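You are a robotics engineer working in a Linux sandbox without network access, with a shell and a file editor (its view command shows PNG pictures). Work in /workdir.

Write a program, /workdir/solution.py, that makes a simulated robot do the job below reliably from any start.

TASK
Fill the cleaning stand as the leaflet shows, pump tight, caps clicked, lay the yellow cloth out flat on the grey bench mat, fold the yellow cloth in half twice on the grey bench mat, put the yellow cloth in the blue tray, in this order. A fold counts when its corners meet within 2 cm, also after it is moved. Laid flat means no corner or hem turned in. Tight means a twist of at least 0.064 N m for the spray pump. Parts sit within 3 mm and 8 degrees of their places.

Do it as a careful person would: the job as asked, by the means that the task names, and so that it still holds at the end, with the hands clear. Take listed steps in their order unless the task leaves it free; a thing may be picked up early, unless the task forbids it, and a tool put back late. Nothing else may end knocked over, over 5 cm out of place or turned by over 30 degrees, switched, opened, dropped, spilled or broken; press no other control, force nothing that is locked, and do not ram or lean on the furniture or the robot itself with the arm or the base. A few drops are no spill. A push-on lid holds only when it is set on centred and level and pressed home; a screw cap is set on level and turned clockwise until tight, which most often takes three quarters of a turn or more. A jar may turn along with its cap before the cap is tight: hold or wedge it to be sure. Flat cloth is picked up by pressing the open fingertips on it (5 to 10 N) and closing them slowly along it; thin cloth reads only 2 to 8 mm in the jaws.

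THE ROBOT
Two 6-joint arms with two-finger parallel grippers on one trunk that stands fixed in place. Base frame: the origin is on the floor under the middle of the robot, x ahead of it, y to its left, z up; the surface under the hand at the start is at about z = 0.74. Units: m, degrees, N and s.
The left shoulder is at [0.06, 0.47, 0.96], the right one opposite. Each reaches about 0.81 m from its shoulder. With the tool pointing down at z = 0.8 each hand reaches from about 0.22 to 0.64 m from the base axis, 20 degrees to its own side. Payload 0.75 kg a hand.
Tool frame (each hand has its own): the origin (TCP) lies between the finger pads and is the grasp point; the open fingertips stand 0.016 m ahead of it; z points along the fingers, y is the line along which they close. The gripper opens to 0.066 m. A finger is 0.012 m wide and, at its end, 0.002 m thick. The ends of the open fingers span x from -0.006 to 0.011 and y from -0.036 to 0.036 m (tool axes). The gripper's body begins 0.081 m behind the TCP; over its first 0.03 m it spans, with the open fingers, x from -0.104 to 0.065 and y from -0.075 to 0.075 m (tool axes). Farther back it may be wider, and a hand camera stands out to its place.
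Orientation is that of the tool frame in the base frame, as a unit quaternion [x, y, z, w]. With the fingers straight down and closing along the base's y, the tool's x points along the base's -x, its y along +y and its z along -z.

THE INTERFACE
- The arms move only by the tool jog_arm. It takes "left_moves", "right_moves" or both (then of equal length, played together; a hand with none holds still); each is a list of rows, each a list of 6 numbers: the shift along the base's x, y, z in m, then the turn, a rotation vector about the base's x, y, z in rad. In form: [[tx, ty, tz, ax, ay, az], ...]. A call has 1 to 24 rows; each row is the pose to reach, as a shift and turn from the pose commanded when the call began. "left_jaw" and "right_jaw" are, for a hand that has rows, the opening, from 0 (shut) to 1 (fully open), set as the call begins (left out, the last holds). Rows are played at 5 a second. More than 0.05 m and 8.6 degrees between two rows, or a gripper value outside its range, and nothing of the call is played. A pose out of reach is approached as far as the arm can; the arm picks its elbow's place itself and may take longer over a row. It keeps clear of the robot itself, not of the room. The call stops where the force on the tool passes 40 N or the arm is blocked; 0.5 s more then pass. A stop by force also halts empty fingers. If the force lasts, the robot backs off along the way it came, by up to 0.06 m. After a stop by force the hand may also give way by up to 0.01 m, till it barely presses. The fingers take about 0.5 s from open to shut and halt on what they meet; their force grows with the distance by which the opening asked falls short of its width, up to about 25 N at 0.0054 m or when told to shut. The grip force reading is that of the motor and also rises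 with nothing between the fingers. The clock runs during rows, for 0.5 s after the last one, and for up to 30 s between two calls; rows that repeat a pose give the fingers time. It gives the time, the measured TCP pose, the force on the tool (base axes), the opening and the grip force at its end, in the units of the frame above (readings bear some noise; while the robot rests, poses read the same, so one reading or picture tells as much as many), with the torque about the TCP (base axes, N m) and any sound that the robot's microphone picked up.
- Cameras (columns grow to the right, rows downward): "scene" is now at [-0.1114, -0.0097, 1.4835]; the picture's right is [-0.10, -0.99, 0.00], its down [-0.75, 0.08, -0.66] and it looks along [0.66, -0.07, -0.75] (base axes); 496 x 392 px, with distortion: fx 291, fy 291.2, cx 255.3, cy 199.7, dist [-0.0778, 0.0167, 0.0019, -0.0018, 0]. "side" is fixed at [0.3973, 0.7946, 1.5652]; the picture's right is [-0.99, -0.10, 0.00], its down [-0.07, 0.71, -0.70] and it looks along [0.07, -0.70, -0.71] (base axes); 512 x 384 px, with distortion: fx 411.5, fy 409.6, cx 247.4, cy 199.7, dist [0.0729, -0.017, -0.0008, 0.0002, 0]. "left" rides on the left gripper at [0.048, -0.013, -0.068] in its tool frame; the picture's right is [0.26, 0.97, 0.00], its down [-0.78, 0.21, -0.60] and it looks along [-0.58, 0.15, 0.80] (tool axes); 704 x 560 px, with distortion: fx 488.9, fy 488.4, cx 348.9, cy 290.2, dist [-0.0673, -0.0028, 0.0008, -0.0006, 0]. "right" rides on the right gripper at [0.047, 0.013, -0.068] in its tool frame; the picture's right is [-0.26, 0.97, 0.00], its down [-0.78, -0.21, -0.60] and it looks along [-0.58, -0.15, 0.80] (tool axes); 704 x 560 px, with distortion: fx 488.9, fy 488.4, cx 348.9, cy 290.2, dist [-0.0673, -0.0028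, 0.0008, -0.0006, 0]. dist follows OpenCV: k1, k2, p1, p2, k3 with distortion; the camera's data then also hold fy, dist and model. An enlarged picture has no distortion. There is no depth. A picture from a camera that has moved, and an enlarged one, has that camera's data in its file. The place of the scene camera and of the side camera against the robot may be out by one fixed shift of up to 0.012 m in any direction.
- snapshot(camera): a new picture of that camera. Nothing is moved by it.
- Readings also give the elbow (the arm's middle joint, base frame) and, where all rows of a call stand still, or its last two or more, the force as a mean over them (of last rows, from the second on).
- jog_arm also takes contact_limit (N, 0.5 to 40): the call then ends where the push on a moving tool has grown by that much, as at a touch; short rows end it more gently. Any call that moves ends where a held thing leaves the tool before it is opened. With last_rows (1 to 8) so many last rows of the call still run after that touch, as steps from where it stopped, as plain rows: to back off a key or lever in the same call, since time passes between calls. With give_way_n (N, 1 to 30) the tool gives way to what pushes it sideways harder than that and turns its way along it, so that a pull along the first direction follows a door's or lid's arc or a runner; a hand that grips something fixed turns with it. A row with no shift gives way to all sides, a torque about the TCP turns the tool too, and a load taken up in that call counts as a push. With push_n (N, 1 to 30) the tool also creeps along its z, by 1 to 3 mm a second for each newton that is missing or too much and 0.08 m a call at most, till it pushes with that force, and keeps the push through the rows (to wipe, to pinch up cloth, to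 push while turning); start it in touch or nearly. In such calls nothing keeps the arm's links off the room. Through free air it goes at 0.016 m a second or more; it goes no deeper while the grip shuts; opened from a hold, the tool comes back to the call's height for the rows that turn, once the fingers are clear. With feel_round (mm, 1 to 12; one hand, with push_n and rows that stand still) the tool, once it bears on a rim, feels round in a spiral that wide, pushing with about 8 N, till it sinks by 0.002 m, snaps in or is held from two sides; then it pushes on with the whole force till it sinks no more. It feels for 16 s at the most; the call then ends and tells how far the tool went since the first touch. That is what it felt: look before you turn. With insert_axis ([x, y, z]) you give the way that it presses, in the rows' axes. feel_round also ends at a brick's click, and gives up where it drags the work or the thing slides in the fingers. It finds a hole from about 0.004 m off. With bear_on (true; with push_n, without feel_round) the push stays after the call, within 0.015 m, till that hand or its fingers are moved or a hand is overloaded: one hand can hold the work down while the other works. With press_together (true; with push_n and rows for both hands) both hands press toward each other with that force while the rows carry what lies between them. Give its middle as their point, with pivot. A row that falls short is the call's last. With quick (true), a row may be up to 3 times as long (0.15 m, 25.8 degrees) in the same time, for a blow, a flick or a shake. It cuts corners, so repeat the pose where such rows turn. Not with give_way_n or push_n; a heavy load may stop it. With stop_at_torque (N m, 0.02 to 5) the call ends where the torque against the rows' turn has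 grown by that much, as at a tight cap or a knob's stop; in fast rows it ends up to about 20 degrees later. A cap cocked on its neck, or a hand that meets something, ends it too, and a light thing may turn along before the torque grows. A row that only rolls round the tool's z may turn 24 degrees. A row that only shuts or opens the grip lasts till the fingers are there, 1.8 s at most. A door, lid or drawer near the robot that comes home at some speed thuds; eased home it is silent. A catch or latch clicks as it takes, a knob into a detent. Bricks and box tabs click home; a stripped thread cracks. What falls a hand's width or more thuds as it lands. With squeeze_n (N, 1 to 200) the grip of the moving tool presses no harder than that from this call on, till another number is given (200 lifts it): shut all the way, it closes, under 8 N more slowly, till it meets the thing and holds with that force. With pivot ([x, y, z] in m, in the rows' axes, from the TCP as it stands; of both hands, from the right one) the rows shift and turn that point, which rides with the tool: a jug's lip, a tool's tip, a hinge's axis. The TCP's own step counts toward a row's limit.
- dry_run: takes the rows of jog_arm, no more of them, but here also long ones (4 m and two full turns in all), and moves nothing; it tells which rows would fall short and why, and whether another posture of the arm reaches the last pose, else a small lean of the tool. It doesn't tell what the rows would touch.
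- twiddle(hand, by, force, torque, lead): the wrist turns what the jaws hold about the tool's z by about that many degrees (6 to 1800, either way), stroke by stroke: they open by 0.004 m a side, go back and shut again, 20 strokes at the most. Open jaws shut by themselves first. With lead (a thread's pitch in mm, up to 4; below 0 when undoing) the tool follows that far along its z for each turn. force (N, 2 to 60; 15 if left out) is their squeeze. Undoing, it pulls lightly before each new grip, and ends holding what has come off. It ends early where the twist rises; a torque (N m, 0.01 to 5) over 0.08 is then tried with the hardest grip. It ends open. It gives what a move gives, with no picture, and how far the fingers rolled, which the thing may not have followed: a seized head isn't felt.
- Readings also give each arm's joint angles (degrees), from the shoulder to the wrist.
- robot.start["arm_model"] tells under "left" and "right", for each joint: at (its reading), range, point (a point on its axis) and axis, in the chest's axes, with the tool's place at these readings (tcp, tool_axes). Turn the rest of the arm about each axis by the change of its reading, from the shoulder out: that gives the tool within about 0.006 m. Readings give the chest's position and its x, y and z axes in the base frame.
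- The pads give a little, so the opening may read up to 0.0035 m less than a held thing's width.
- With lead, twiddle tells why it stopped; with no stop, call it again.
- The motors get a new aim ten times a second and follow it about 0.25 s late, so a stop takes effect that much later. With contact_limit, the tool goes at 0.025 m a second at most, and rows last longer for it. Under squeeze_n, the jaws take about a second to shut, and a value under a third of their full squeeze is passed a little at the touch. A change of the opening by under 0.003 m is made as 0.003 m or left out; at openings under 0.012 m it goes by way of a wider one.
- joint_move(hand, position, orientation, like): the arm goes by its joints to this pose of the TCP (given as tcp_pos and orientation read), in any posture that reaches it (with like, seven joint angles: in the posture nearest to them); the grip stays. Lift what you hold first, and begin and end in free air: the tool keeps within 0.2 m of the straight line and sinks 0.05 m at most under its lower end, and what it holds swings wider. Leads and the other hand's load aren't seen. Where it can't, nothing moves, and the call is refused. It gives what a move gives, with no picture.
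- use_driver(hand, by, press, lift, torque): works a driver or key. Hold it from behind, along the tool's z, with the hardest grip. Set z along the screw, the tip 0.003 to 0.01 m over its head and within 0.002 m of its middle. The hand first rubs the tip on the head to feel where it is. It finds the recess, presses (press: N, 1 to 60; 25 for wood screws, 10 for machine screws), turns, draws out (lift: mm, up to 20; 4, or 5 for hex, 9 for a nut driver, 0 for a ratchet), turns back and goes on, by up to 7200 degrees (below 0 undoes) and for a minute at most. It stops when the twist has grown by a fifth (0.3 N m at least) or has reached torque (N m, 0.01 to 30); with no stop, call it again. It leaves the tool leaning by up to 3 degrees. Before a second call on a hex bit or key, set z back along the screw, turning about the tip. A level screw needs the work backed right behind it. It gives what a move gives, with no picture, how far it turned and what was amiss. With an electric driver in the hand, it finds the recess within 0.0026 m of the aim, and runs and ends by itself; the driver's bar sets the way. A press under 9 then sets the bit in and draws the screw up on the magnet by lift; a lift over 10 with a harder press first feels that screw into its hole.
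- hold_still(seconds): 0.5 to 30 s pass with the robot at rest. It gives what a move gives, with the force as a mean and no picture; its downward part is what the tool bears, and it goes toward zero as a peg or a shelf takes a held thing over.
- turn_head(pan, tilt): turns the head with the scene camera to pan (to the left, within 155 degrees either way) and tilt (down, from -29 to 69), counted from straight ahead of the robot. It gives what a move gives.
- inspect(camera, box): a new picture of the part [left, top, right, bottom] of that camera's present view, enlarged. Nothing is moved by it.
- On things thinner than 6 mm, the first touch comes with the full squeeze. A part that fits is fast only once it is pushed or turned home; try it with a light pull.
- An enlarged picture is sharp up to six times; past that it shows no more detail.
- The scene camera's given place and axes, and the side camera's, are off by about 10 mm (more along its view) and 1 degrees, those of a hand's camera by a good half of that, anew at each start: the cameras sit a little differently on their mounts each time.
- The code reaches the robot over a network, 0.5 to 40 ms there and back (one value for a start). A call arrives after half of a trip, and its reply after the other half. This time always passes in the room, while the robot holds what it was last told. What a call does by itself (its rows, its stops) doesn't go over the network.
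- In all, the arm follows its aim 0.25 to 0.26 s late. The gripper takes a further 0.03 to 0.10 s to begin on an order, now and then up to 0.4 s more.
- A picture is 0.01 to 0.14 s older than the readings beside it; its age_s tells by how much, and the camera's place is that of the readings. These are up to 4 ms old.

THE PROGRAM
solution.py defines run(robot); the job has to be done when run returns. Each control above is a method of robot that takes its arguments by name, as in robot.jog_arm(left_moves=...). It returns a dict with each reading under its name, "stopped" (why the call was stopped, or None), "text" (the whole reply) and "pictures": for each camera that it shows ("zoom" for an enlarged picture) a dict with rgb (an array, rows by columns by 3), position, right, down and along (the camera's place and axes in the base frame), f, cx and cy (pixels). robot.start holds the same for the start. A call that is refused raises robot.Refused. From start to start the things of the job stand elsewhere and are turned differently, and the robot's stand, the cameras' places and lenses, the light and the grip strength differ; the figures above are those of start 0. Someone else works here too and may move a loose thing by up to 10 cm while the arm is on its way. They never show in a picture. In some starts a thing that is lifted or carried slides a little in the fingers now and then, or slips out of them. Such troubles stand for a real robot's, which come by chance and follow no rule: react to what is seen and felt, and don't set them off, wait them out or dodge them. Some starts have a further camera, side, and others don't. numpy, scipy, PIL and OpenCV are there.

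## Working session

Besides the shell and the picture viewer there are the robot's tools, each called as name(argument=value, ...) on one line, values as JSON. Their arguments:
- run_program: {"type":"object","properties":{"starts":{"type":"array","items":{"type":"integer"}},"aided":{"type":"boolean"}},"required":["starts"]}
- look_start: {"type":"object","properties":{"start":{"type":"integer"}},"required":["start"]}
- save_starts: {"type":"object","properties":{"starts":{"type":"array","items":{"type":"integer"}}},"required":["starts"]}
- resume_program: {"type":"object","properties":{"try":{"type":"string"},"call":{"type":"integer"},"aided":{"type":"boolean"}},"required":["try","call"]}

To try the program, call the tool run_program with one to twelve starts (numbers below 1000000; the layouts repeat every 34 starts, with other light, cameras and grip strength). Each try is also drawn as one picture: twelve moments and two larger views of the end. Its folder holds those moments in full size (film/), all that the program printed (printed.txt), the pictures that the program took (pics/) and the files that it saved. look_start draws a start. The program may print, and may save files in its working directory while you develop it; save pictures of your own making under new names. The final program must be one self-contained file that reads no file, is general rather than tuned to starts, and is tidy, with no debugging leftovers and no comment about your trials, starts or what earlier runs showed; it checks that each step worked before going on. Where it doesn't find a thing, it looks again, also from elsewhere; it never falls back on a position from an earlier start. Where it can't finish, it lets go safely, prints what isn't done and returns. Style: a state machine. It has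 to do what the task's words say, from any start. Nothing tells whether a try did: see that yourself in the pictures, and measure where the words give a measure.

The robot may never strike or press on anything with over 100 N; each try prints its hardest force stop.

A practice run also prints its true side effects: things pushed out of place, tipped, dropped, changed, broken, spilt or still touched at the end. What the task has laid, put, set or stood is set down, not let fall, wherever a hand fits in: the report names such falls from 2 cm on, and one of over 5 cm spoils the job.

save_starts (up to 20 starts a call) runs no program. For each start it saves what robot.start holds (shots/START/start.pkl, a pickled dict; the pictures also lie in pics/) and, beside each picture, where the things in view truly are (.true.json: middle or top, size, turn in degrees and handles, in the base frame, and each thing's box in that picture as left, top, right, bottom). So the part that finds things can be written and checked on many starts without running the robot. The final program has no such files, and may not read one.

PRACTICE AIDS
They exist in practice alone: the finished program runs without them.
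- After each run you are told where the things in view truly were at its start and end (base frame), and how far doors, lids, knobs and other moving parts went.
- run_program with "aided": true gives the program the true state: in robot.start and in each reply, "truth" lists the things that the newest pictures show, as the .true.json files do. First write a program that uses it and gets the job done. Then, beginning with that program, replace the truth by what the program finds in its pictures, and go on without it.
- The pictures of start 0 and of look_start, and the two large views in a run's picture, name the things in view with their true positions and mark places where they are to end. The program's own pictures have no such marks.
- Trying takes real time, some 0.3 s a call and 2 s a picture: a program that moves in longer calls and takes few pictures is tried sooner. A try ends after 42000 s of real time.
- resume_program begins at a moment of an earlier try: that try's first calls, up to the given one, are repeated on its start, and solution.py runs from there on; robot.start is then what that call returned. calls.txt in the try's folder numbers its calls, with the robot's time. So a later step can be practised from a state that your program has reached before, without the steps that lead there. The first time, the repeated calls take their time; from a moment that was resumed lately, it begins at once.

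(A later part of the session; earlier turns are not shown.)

```bash
cd /workdir; ls -R runs/003_start0; cat runs/003_start0/printed.txt | head -40; cat runs/003_start0/calls.txt; python3 dev/mont.py out/m.png 3 660 $(ls runs/003_start0/pics/*.png | tail -8)
sed -i "s/T\['grey bench mat'\]\['yaw'\],T\['grey bench mat'\]\['top'\]\[2\]/T['blue tray']['yaw'],T['blue tray']['foot_top_z'][0],T['drilled block']['yaw']/" dev/tab.py; python3 dev/tab.py
```

```text
runs/003_start0:
calls.txt
film
film.png
pics
printed.txt
solution.py

runs/003_start0/film:
00_0s.png
01_0s.png
02_0s.png
03_3s.png
04_3s.png
05_3s.png
06_3s.png
07_3s.png
08_3s.png
09_3s.png
10_3s.png
11_3s.png

runs/003_start0/pics:
000_left.json
000_left.png
000_right.json
000_right.png
000_scene.json
000_scene.png
000_side.json
000_side.png
002_scene.json
002_scene.png
003_zoom.json
003_zoom.png
004_zoom.json
004_zoom.png
005_zoom.json
005_zoom.png
006_zoom.json
006_zoom.png
007_zoom.json
007_zoom.png
008_zoom.json
008_zoom.png
009_zoom.json
009_zoom.png
t: 2.6
left_tcp_pos: [0.2098, 0.4249, 1.0755]
left_orientation: [0.003, 1.0, 0.0, -0.002]
left_contact_force: [7.5, -4.1, 5.3]
left_wrist_torque: [-0.03, -0.29, 0.03]
left_grip_width: 0.066
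left_grasp_force: 0.0
left_joint angles: [16.7, -38.4, 0.0, 120.1, 0.1, 98.5, 16.4]
left_elbow: [-0.074, 0.51, 1.232]
right_tcp_pos: [0.3436, -0.3426, 1.0194]
right_orientation: [-0.001, 1.0, -0.005, -0.011]
right_contact_force: [11.7, 4.9, 4.5]
right_wrist_torque: [-0.13, 0.19, -0.03]
right_grip_width: 0.066
right_grasp_force: 0.1
right_joint angles: [24.2, -7.6, 0.0, 106.4, 0.0, 82.6, 24.0]
right_elbow: [0.078, -0.4619, 1.2651]
left joints allow a turn about the tool's z of: [190.0, -160.0]
right joints allow a turn about the tool's z of: [150.0, -190.0]
chest position: [-0.0, -0.0001, 0.9599]
chest axes: [[1.0, 0.0, 0.0], [0.0, 1.0, 0.0], [0.0, 0.0, 1.0]]
head pan, tilt: [-5.8, 48.7]
dict_keys(['stopped', 'text', 't', 'left_tcp_pos', 'left_orientation', 'left_contact_force', 'left_wrist_torque', 'left_grip_width', 'left_grasp_force', 'left_joint angles', 'left_elbow', 'right_tcp_pos', 'right_orientation', 'right_contact_force', 'right_wrist_torque', 'right_grip_width', 'right_grasp_force', 'right_joint angles', 'right_elbow', "left joints allow a turn about the tool's z of", "right joints allow a turn about the tool's z of", 'chest position', 'chest axes', 'head pan, tilt', 'truth', 'pictures']) dict_keys([])
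taken
3.41 times; it has an f, cx and cy of its own {'position': array([-0.1115, -0.0097,  1.4835]), 'right': array([-0.1013, -0.9949,  0.    ]), 'down': array([-0.7475,  0.0761, -0.6598]), 'along': array([ 0.6565, -0.0668, -0.7514]), 'f': 992.3, 'cx': 547.1, 'cy': 386.8, 'age_s': 0.047, 'rgb': (388, 496, 3)}
6.71 times; it has an f, cx and cy of its own {'position': array([-0.1115, -0.0097,  1.4835]), 'right': array([-0.1013, -0.9949,  0.    ]), 'down': array([-0.7475,  0.0761, -0.6598]), 'along': array([ 0.6565, -0.0668, -0.7514]), 'f': 1953.8, 'cx': 1072.8, 'cy': 690.8, 'age_s': 0.034, 'rgb': (388, 496, 3)}
6.83 times; it has an f, cx and cy of its own {'position': array([-0.1115, -0.0097,  1.4835]), 'right': array([-0.1013, -0.9949,  0.    ]), 'down': array([-0.7475,  0.0761, -0.6598]), 'along': array([ 0.6565, -0.0668, -0.7514]), 'f': 1987.7, 'cx': 665.5, 'cy': 693.6, 'age_s': 0.044, 'rgb': (388, 496, 3)}
6.78 times; it has an f, cx and cy of its own {'position': array([-0.1115, -0.0097,  1.4835]), 'right': array([-0.1013, -0.9949,  0.    ]), 'down': array([-0.7475,  0.0761, -0.6598]), 'along': array([ 0.6565, -0.0668, -0.7514]), 'f': 1971.7, 'cx': 1077.0, 'cy': 452.2, 'age_s': 0.031, 'rgb': (388, 496, 3)}
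6.95 times; it has an f, cx and cy of its own {'position': array([-0.1115, -0.0097,  1.4835]), 'right': array([-0.1013, -0.9949,  0.    ]), 'down': array([-0.7475,  0.0761, -0.6598]), 'along': array([ 0.6565, -0.0668, -0.7514]), 'f': 2022.9, 'cx': 670.7, 'cy': 455.1, 'age_s': 0.051, 'rgb': (388, 496, 3)}
6.06 times; it has an f, cx and cy of its own {'position': array([-0.1115, -0.0097,  1.4835]), 'right': array([-0.1013, -0.9949,  0.    ]), 'down': array([-0.7475,  0.0761, -0.6598]), 'along': array([ 0.6565, -0.0668, -0.7514]), 'f': 1762.2, 'cx': 831.7, 'cy': 192.7, 'age_s': 0.027, 'rgb': (388, 496, 3)}
4.00 times; it has an f, cx and cy of its own {'position': array([-0.1115, -0.0097,  1.4835]), 'right': array([-0.1013, -0.9949,  0.    ]), 'down': array([-0.7475,  0.0761, -0.6598]), 'along': array([ 0.6565, -0.0668, -0.7514]), 'f': 1165.0, 'cx': 657.5, 'cy': 19.1, 'age_s': 0.047, 'rgb': (388, 496, 3)}
['Refused', 'start']
1 2.6 s jog_arm
2 2.6 s snapshot
3 2.6 s inspect
4 2.6 s inspect
5 2.6 s inspect
6 2.6 s inspect
7 2.7 s inspect
8 2.7 s inspect
9 2.7 s inspect
0 0.44, 0.33 | 0.39, 0.04 | 0.56, 0.40 | 0.36, 0.37 | 0.48, 0.19 | 0.47, 0.11 | 0.43, 0.28 | 0.46,-0.03 | 0.49,-0.33 | 0.65,-0.02 -90.0 0.74 -86.0 -121.0 0.35
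1 0.30, 0.08 | 0.40, 0.23 | 0.46, 0.43 | 0.30, 0.32 | 0.47, 0.32 | 0.33, 0.40 | 0.38, 0.15 | 0.43,-0.02 | 0.45,-0.28 | 0.59, 0.03 -90.0 0.74 -71.0 69.0 0.33
2 0.36, 0.21 | 0.38,-0.09 | 0.31, 0.13 | 0.43, 0.11 | 0.33, 0.29 | 0.38,-0.04 | 0.43, 0.27 | 0.48,-0.21 | 0.45,-0.43 | 0.59,-0.12 -90.0 0.74 -80.0 158.0 0.37
3 0.38,-0.01 | 0.39, 0.38 | 0.52, 0.35 | 0.32, 0.27 | 0.48, 0.24 | 0.40, 0.23 | 0.33, 0.05 | 0.52,-0.12 | 0.45,-0.38 | 0.59,-0.07 -90.0 0.74 -104.0 -81.0 0.32
4 0.47, 0.11 | 0.38,-0.03 | 0.44, 0.24 | 0.31, 0.29 | 0.32, 0.07 | 0.39, 0.06 | 0.53, 0.34 | 0.45,-0.13 | 0.45,-0.38 | 0.59,-0.07 -90.0 0.74 -95.0 -139.0 0.37
5 0.49, 0.14 | 0.49, 0.33 | 0.37, 0.10 | 0.38, 0.35 | 0.37, 0.21 | 0.44, 0.43 | 0.29,-0.02 | 0.54,-0.09 | 0.45,-0.33 |     --       -90.0 0.74 -60.0 -164.0 0.31
6 0.44, 0.34 | 0.45, 0.19 | 0.47, 0.09 | 0.32, 0.30 | 0.38, 0.12 | 0.51, 0.41 | 0.39, 0.21 | 0.39,-0.07 | 0.40,-0.33 | 0.55,-0.02 -90.0 0.74 -82.0 -65.0 0.23
7 0.44, 0.20 | 0.55,-0.08 | 0.32, 0.24 | 0.30, 0.17 | 0.42, 0.04 | 0.42,-0.06 | 0.34, 0.00 | 0.53,-0.20 | 0.45,-0.43 | 0.59,-0.12 -90.0 0.74 -86.0 -131.0 0.36
8 0.36,-0.03 | 0.52,-0.09 | 0.31, 0.03 | 0.30, 0.30 | 0.44, 0.13 | 0.30, 0.10 | 0.37, 0.20 | 0.48,-0.21 | 0.40,-0.43 | 0.55,-0.12 -90.0 0.74 -105.0 -107.0 0.35
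9 0.43, 0.18 | 0.47, 0.10 | 0.30, 0.32 | 0.31, 0.24 | 0.47, 0.37 | 0.44, 0.04 | 0.32,-0.06 | 0.53,-0.11 | 0.45,-0.38 | 0.59,-0.07 -90.0 0.74 -102.0 137.0 0.38
10 0.41,-0.15 | 0.35,-0.01 | 0.29,-0.06 | 0.32, 0.21 | 0.51, 0.24 | 0.53,-0.10 | 0.40, 0.22 | 0.48,-0.24 | 0.45,-0.48 | 0.59,-0.17 -90.0 0.74 -103.0 -179.0 0.24
11 0.39,-0.14 | 0.45, 0.05 | 0.46, 0.14 | 0.34, 0.14 | 0.38,-0.01 | 0.45,-0.00 | 0.46, 0.22 | 0.51,-0.23 | 0.45,-0.48 | 0.59,-0.17 -90.0 0.74 -98.0 119.0 0.24
12 0.43, 0.16 | 0.38, 0.25 | 0.49, 0.40 | 0.33, 0.39 | 0.32, 0.47 | 0.37, 0.03 | 0.31, 0.23 | 0.51,-0.03 | 0.45,-0.28 | 0.59, 0.03 -90.0 0.74 -93.0 -172.0 0.36
13 0.39, 0.28 | 0.34, 0.11 | 0.47, 0.32 | 0.29, 0.32 | 0.42, 0.20 | 0.37, 0.37 | 0.52, 0.06 | 0.53,-0.09 | 0.45,-0.38 | 0.59,-0.07 -90.0 0.74 -86.0 164.0 0.33
14 0.36, 0.35 | 0.46, 0.20 | 0.48, 0.11 | 0.32, 0.21 | 0.40, 0.02 | 0.46, 0.27 | 0.32, 0.01 | 0.55,-0.12 | 0.45,-0.38 | 0.59,-0.07 -90.0 0.74 -84.0 -80.0 0.34
15 0.47, 0.10 | 0.47, 0.26 | 0.36, 0.32 | 0.31, 0.19 | 0.33, 0.03 | 0.44, 0.16 | 0.40, 0.05 | 0.42,-0.14 | 0.45,-0.38 | 0.59,-0.07 -90.0 0.74 -92.0 -118.0 0.24
16 0.40, 0.17 | 0.44, 0.04 | 0.54, 0.31 | 0.36, 0.31 | 0.44, 0.26 | 0.47, 0.17 | 0.49, 0.10 | 0.50,-0.12 | 0.49,-0.38 | 0.65,-0.07 -90.0 0.74 -89.0 95.0 0.37
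17 0.39, 0.35 | 0.40, 0.19 | 0.47, 0.38 | 0.33, 0.25 | 0.45, 0.09 | 0.45, 0.17 | 0.39, 0.09 | 0.53,-0.12 | 0.45,-0.38 | 0.59,-0.07 -90.0 0.74 -101.0 -116.0 0.25
18 0.44, 0.00 | 0.23, 0.16 | 0.39, 0.29 | 0.32, 0.19 | 0.47, 0.29 | 0.40, 0.20 | 0.39, 0.11 | 0.44,-0.21 | 0.40,-0.43 | 0.55,-0.12 -90.0 0.74 -105.0 35.0 0.37
19 0.43, 0.35 | 0.38, 0.12 | 0.49, 0.28 | 0.29, 0.27 | 0.38, 0.34 | 0.43, 0.16 | 0.48, 0.03 | 0.41,-0.14 | 0.45,-0.38 | 0.59,-0.07 -90.0 0.74 -85.0 -105.0 0.25
20 0.49, 0.37 | 0.31, 0.06 | 0.30, 0.34 | 0.35, 0.19 | 0.40,-0.00 | 0.47, 0.05 | 0.32,-0.06 | 0.52,-0.15 | 0.45,-0.38 | 0.59,-0.07 -90.0 0.74 -102.0 109.0 0.38
21 0.46, 0.43 | 0.41, 0.09 | 0.36, 0.23 | 0.32, 0.43 | 0.44, 0.29 | 0.31, 0.08 | 0.53, 0.08 | 0.46,-0.04 | 0.45,-0.28 | 0.59, 0.03 -90.0 0.74 -98.0 76.0 0.35
22 0.30,-0.09 | 0.45, 0.15 | 0.51, 0.26 | 0.32, 0.13 | 0.42, 0.25 | 0.42, 0.03 | 0.45, 0.10 | 0.44,-0.22 | 0.45,-0.48 | 0.59,-0.17 -90.0 0.74 -70.0 156.0 0.24
23 0.45, 0.17 | 0.45, 0.22 | 0.51, 0.42 | 0.30, 0.43 | 0.36, 0.07 | 0.38, 0.31 | 0.47, 0.33 | 0.45,-0.03 | 0.45,-0.28 | 0.59, 0.03 -90.0 0.74 -95.0 88.0 0.23Traceback (most recent call last):
  File "/workdir/dev/tab.py", line 15, in <module>
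    print(s,' | '.join(c(n) for n in ['spray bottle','swab tube','dust blower','dust brush','spray pump','blue cap','green cap','yellow cloth','blue tray','grey bench mat']),T['blue tray']['yaw'],T['blue tray']['foot_top_z'][0],T['drilled block']['yaw'],T['spray pump']['yaw'] if 'spray pump' in T else None,T['yellow cloth']['lies_open'])
                                                                                                                                                                              ~^^^^^^^^^^^^^
KeyError: 'blue tray'
```

View /workdir/out/m.png

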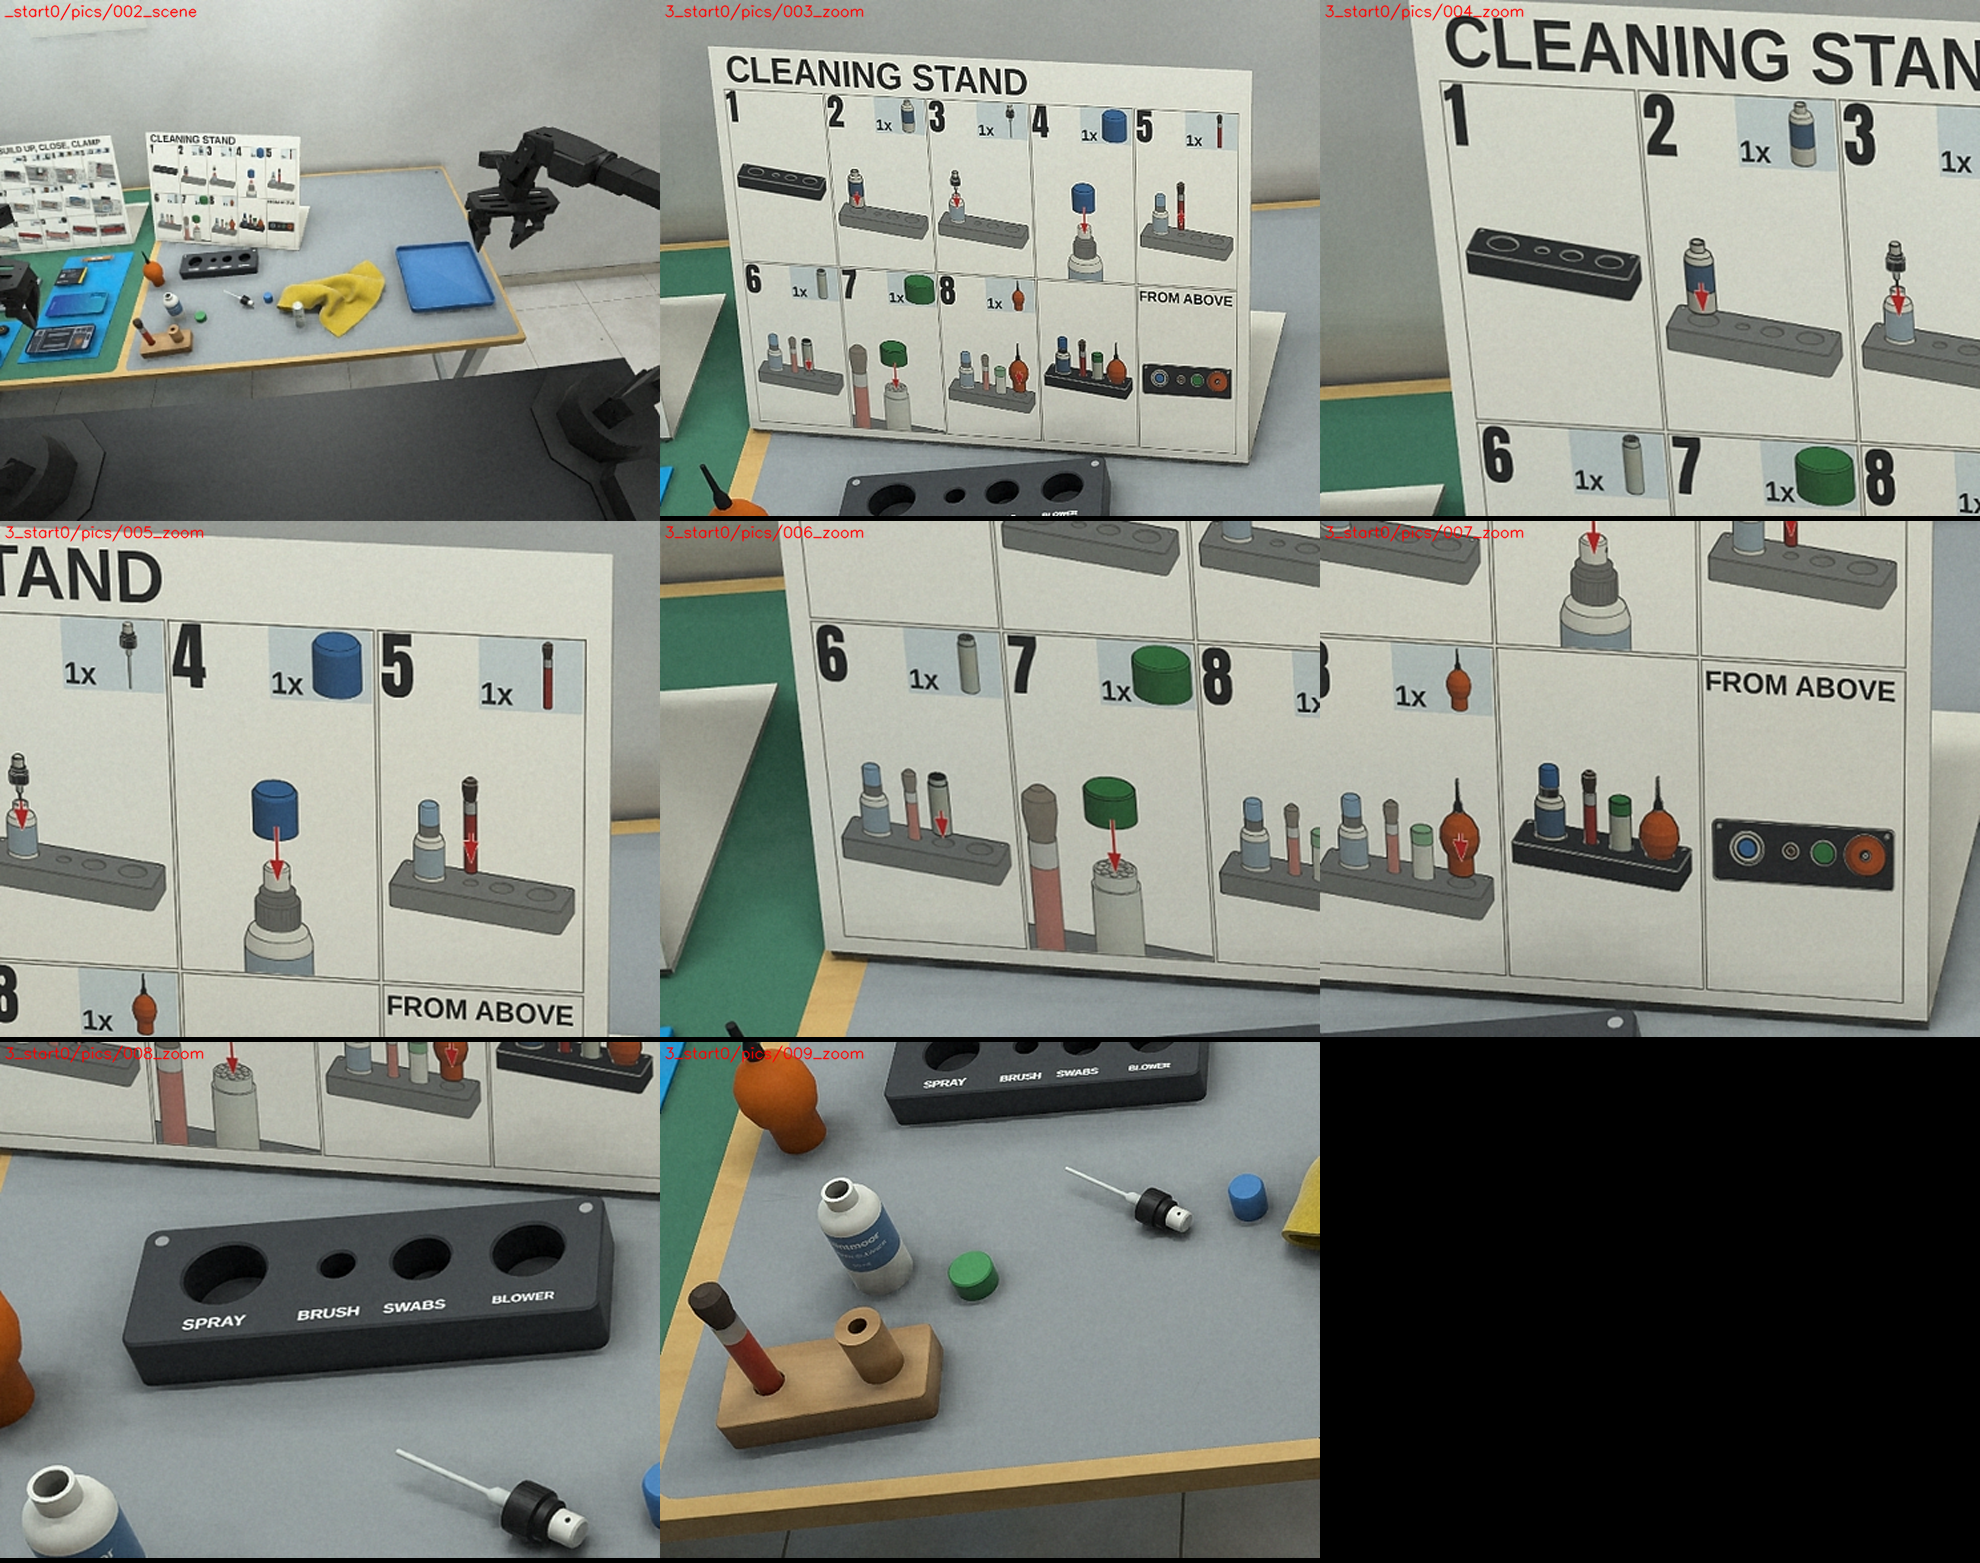

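```bash
cd /workdir
cat > dev/lib0.py <<'E'
import numpy as np, pickle, time
from scipy.spatial.transform import Rotation as Rot
DOWN=np.diag([-1.,1,-1])
SH={'left':np.array([0.06,0.47,0.96]),'right':np.array([0.06,-0.47,0.96])}
def ori(yaw,tilt=0,roll=0):
    return Rot.from_euler('z',yaw,degrees=True).as_matrix()@Rot.from_euler('y',-tilt,degrees=True).as_matrix()@DOWN@Rot.from_euler('z',roll,degrees=True).as_matrix()
def azim(h,p): return np.degrees(np.arctan2(p[1]-SH[h][1],p[0]-SH[h][0]))
class B:
    def __init__(s,robot):
        s.robot=robot; s.r=dict(robot.start); s.log=[]; s.n=0
        s.cmd={h:(s.pos(h),s.R(h)) for h in SH}
        s.log.append(('start',{k:v for k,v in robot.start.items() if k!='pictures'}))
    def pos(s,h): return np.array(s.r[h+'_tcp_pos'])
    def R(s,h): return Rot.from_quat(s.r[h+'_orientation']).as_matrix()
    def call(s,name,**k):
        t=time.time(); r=getattr(s.robot,name)(**k); s.n+=1
        s.r.update({a:b for a,b in r.items()})
        e={a:b for a,b in s.r.items() if a!='pictures'}
        e['pics']={c:{a:b for a,b in p.items() if a!='rgb'} for c,p in r['pictures'].items()}
        e['n']=s.n; e['args']=k; e['cmd']=dict(s.cmd); e['wall']=time.time()-t
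        s.log.append((name,e)); return r
    def go(s,h,p,R=None,step=0.04,astep=7,hold=0,**k):
        p0,R0=s.cmd[h]; R=R0 if R is None else R; p=np.array(p,float)
        d=p-p0; w=Rot.from_matrix(R@R0.T).as_rotvec()
        n=max(1,int(np.ceil(max(np.linalg.norm(d)/step,np.degrees(np.linalg.norm(w))/astep))))
        m=int(np.ceil((n+hold)/24)); n=int(np.ceil(n/m))
        for j in range(m):
            rows=[list(np.r_[d,w]/m*i/n) for i in range(1,n+1)]
            if j==m-1: rows+= [rows[-1]]*min(hold,24-n)
            s.cmd[h]=(p0+d*(j+1)/m,Rot.from_rotvec(w*(j+1)/m).as_matrix()@R0)
            r=s.call('jog_arm',**{h+'_moves':rows},**k)
            if r['stopped']: print('STOPPED',r['stopped']); break
        return r
    def rep(s,h,tag=''):
        p,R=s.cmd[h]
        print(tag,s.n,'t',s.r['t'],'p',s.pos(h),'err mm',np.round((s.pos(h)-p)*1e3,1),'deg',np.round(np.degrees(Rot.from_matrix(s.R(h)@R.T).as_rotvec()),1),'F',s.r[h+'_contact_force'],'T',s.r[h+'_wrist_torque'],'w',s.r[h+'_grip_width'],s.r[h+'_grasp_force'])
    def save(s): pickle.dump(s.log,open('log.pkl','wb'))
E
cat > solution.py <<'E'
import sys,os; sys.path.insert(0,'/workdir/dev')
from lib0 import *
def run(robot):
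    print(os.getcwd())
    b=B(robot); T={t['name']:t for t in robot.start['truth']}
    b.go('right',[0.25,-0.45,1.05],ori(0)); b.go('left',[0.25,0.5,1.05],ori(0))
    b.call('snapshot',camera='scene')
    for box in ([90,160,230,280],[200,160,400,300],[90,90,250,210]): b.call('inspect',camera='scene',box=box)
    rng=np.random.default_rng(1)
    y0=T['blue tray']['centre'][1]+0.55
    h='left'
    P=[]
    for i in range(26):
        p=np.array([rng.uniform(0.28,0.45),y0+rng.uniform(-0.12,0.12),rng.uniform(0.92,1.0)])
        yaw=np.degrees(np.arctan2(y0-p[1],0.6-p[0]))+rng.uniform(-15,15)
        P.append((p,ori(yaw,rng.uniform(-15,20))))
    P+=[P[3],P[7],P[3],P[12],P[7]]
    for p,R in P:
        b.go(h,p,R); b.rep(h); b.call('snapshot',camera=h)
    p,R=P[-1]
    for ax in range(3):
        for d in [1,2,3,4,5,6,8,6,5,4,3,2,1,0,-1,-2,-4,0]:
            b.go(h,p+np.eye(3)[ax]*d*1e-3,R); b.rep(h,'ax%d %d'%(ax,d))
    for j in [0.75,0.5,0.25,0,1]:
        b.go(h,p,R,hold=3,left_jaw=j); b.rep(h,'jaw'); b.call('snapshot',camera=h)
    b.save()
    print([ (n,round(e['wall'],2)) for n,e in b.log[1:20]])
E
```

```text
(no output)
```

run_program(starts=[0], aided=true)

```text
start 0: the program ran to its end; ended at 96 s after 132 calls; force stops 0; side effects: none; picture: runs/004_start0/film.png
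truly, at the start (base frame, m): spray bottle middle [0.444, 0.331, 0.781], turned 1.0 degrees; swab tube middle [0.392, 0.038, 0.778], turned 1.0 degrees; dust blower middle [0.558, 0.403, 0.799], turned -60.0 degrees; dust brush middle [0.359, 0.371, 0.799], turned -86.0 degrees; spray pump middle [0.477, 0.188, 0.753], turned -121.0 degrees; blue cap middle [0.47, 0.114, 0.751], turned -141.0 degrees; green cap middle [0.431, 0.275, 0.748], turned 163.0 degrees; yellow cloth middle [0.461, -0.034, 0.759], its own corners [[0.426, 0.045, 0.743], [0.494, -0.033, 0.743], [0.574, -0.146, 0.743], [0.344, -0.047, 0.743]], 35% lying open; grey bench mat top [0.645, -0.02, 0.74], turned -90.0 degrees; care tray top [0.495, -0.332, 0.744], turned -90.0 degrees; drilled block middle [0.362, 0.341, 0.772], turned -86.0 degrees; blue tray middle [0.495, -0.332, 0.751], turned -90.0 degrees
truly, at the end (base frame, m): spray bottle middle [0.444, 0.331, 0.781], turned 1.0 degrees; swab tube middle [0.392, 0.038, 0.778], turned 1.0 degrees; dust blower middle [0.558, 0.403, 0.799], turned -60.0 degrees; dust brush middle [0.359, 0.371, 0.799], turned -86.0 degrees; spray pump middle [0.477, 0.188, 0.753], turned -121.0 degrees; blue cap middle [0.47, 0.114, 0.751], turned -141.0 degrees; green cap middle [0.431, 0.275, 0.748], turned 163.0 degrees; yellow cloth middle [0.461, -0.034, 0.759], its own corners [[0.426, 0.045, 0.743], [0.494, -0.033, 0.743], [0.574, -0.146, 0.743], [0.344, -0.047, 0.743]], 35% lying open; grey bench mat top [0.645, -0.02, 0.74], turned -90.0 degrees; care tray top [0.495, -0.332, 0.744], turned -90.0 degrees; drilled block middle [0.362, 0.341, 0.772], turned -86.0 degrees; leaflet middle [0.767, 0.221, 0.873], turned -102.0 degrees; blue tray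 middle [0.495, -0.332, 0.751], turned -90.0 degrees
 F [-2.9, 2.3, -0.6] T [0.13, 0.13, -0.06] w 0.066 0.0
ax2 5 113 t 81.7 p [0.4346 0.1081 0.9625] err mm [-1.3  0.6 -4.8] deg [ 0.8 -0.   0.2] F [2.3, -1.7, 1.8] T [0.22, 0.22, -0.09] w 0.066 0.1
ax2 4 114 t 82.4 p [0.4347 0.1081 0.9624] err mm [-1.2  0.6 -3.9] deg [ 0.8 -0.   0.2] F [1.4, -2.6, 1.4] T [0.2, 0.2, -0.1] w 0.066 0.1
ax2 3 115 t 83.1 p [0.4349 0.1078 0.9626] err mm [-1.   0.3 -2.7] deg [ 0.7 -0.   0.2] F [0.8, -0.3, 1.3] T [0.25, 0.23, -0.05] w 0.066 0.1
ax2 2 116 t 83.9 p [0.4348 0.108  0.9601] err mm [-1.1  0.5 -4.2] deg [ 0.8 -0.   0.3] F [8.6, -7.5, 4.7] T [0.24, 0.24, -0.05] w 0.066 0.0
ax2 1 117 t 84.6 p [0.4345 0.108  0.9578] err mm [-1.4  0.5 -5.5] deg [ 0.8 -0.   0.3] F [9.7, -8.1, 4.3] T [0.25, 0.24, -0.04] w 0.066 0.0
ax2 0 118 t 85.3 p [0.4344 0.1082 0.9562] err mm [-1.5  0.7 -6.1] deg [ 0.8 -0.   0.3] F [10.7, -8.8, 3.8] T [0.2, 0.26, -0.01] w 0.066 0.1
ax2 -1 119 t 86.0 p [0.4344 0.1083 0.956 ] err mm [-1.5  0.8 -5.3] deg [ 0.8 -0.   0.3] F [9.1, -8.1, 4.1] T [0.26, 0.22, -0.03] w 0.066 0.1
ax2 -2 120 t 86.7 p [0.4344 0.1083 0.9559] err mm [-1.5  0.8 -4.4] deg [ 0.8 -0.   0.3] F [2.5, -2.7, 0.5] T [0.14, 0.14, -0.03] w 0.066 0.0
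ax2 -4 121 t 87.4 p [0.4342 0.1085 0.953 ] err mm [-1.7  1.  -5.3] deg [0.9 0.1 0.2] F [9.6, -8.7, 4.9] T [0.23, 0.21, -0.06] w 0.066 0.0
ax2 0 122 t 88.2 p [0.434  0.1087 0.953 ] err mm [-1.9  1.2 -9.3] deg [1.  0.2 0.2] F [-2.0, 0.7, -2.0] T [-0.19, -0.32, 0.06] w 0.066 0.1
jaw 123 t 89.7 p [0.4342 0.1086 0.9538] err mm [-1.7  1.1 -8.5] deg [0.9 0.1 0.2] F [-9.0, 7.5, -5.4] T [-0.22, -0.22, 0.06] w 0.0502 0.1
jaw 125 t 91.2 p [0.4341 0.1087 0.9537] err mm [-1.8  1.2 -8.6] deg [0.9 0.1 0.2] F [10.9, -8.5, 2.8] T [0.14, 0.17, -0.03] w 0.033 0.1
jaw 127 t 92.8 p [0.4342 0.1086 0.954 ] err mm [-1.7  1.1 -8.3] deg [0.9 0.1 0.2] F [-6.3, 4.8, -3.9] T [-0.08, -0.12, 0.05] w 0.0158 0.1
jaw 129 t 94.3 p [0.4342 0.1086 0.9541] err mm [-1.7  1.1 -8.2] deg [0.9 0.1 0.2] F [4.0, -3.1, 1.1] T [0.05, 0.04, -0.06] w 0.0 19.2
jaw 131 t 96.1 p [0.4342 0.1086 0.9541] err mm [-1.7  1.1 -8.2] deg [0.9 0.1 0.2] F [3.7, -2.9, 1.2] T [0.04, 0.1, -0.03] w 0.0657 0.1
[('jog_arm', 6.39), ('jog_arm', 5.61), ('snapshot', 0.95), ('inspect', 0.69), ('inspect', 0.75), ('inspect', 0.63), ('jog_arm', 4.52), ('snapshot', 1.47), ('jog_arm', 2.27), ('snapshot', 1.23), ('jog_arm', 3.38), ('snapshot', 1.27), ('jog_arm', 2.81), ('snapshot', 1.82), ('jog_arm', 3.42), ('snapshot', 1.52), ('jog_arm', 4.44), ('snapshot', 1.3), ('jog_arm', 4.65)]
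```

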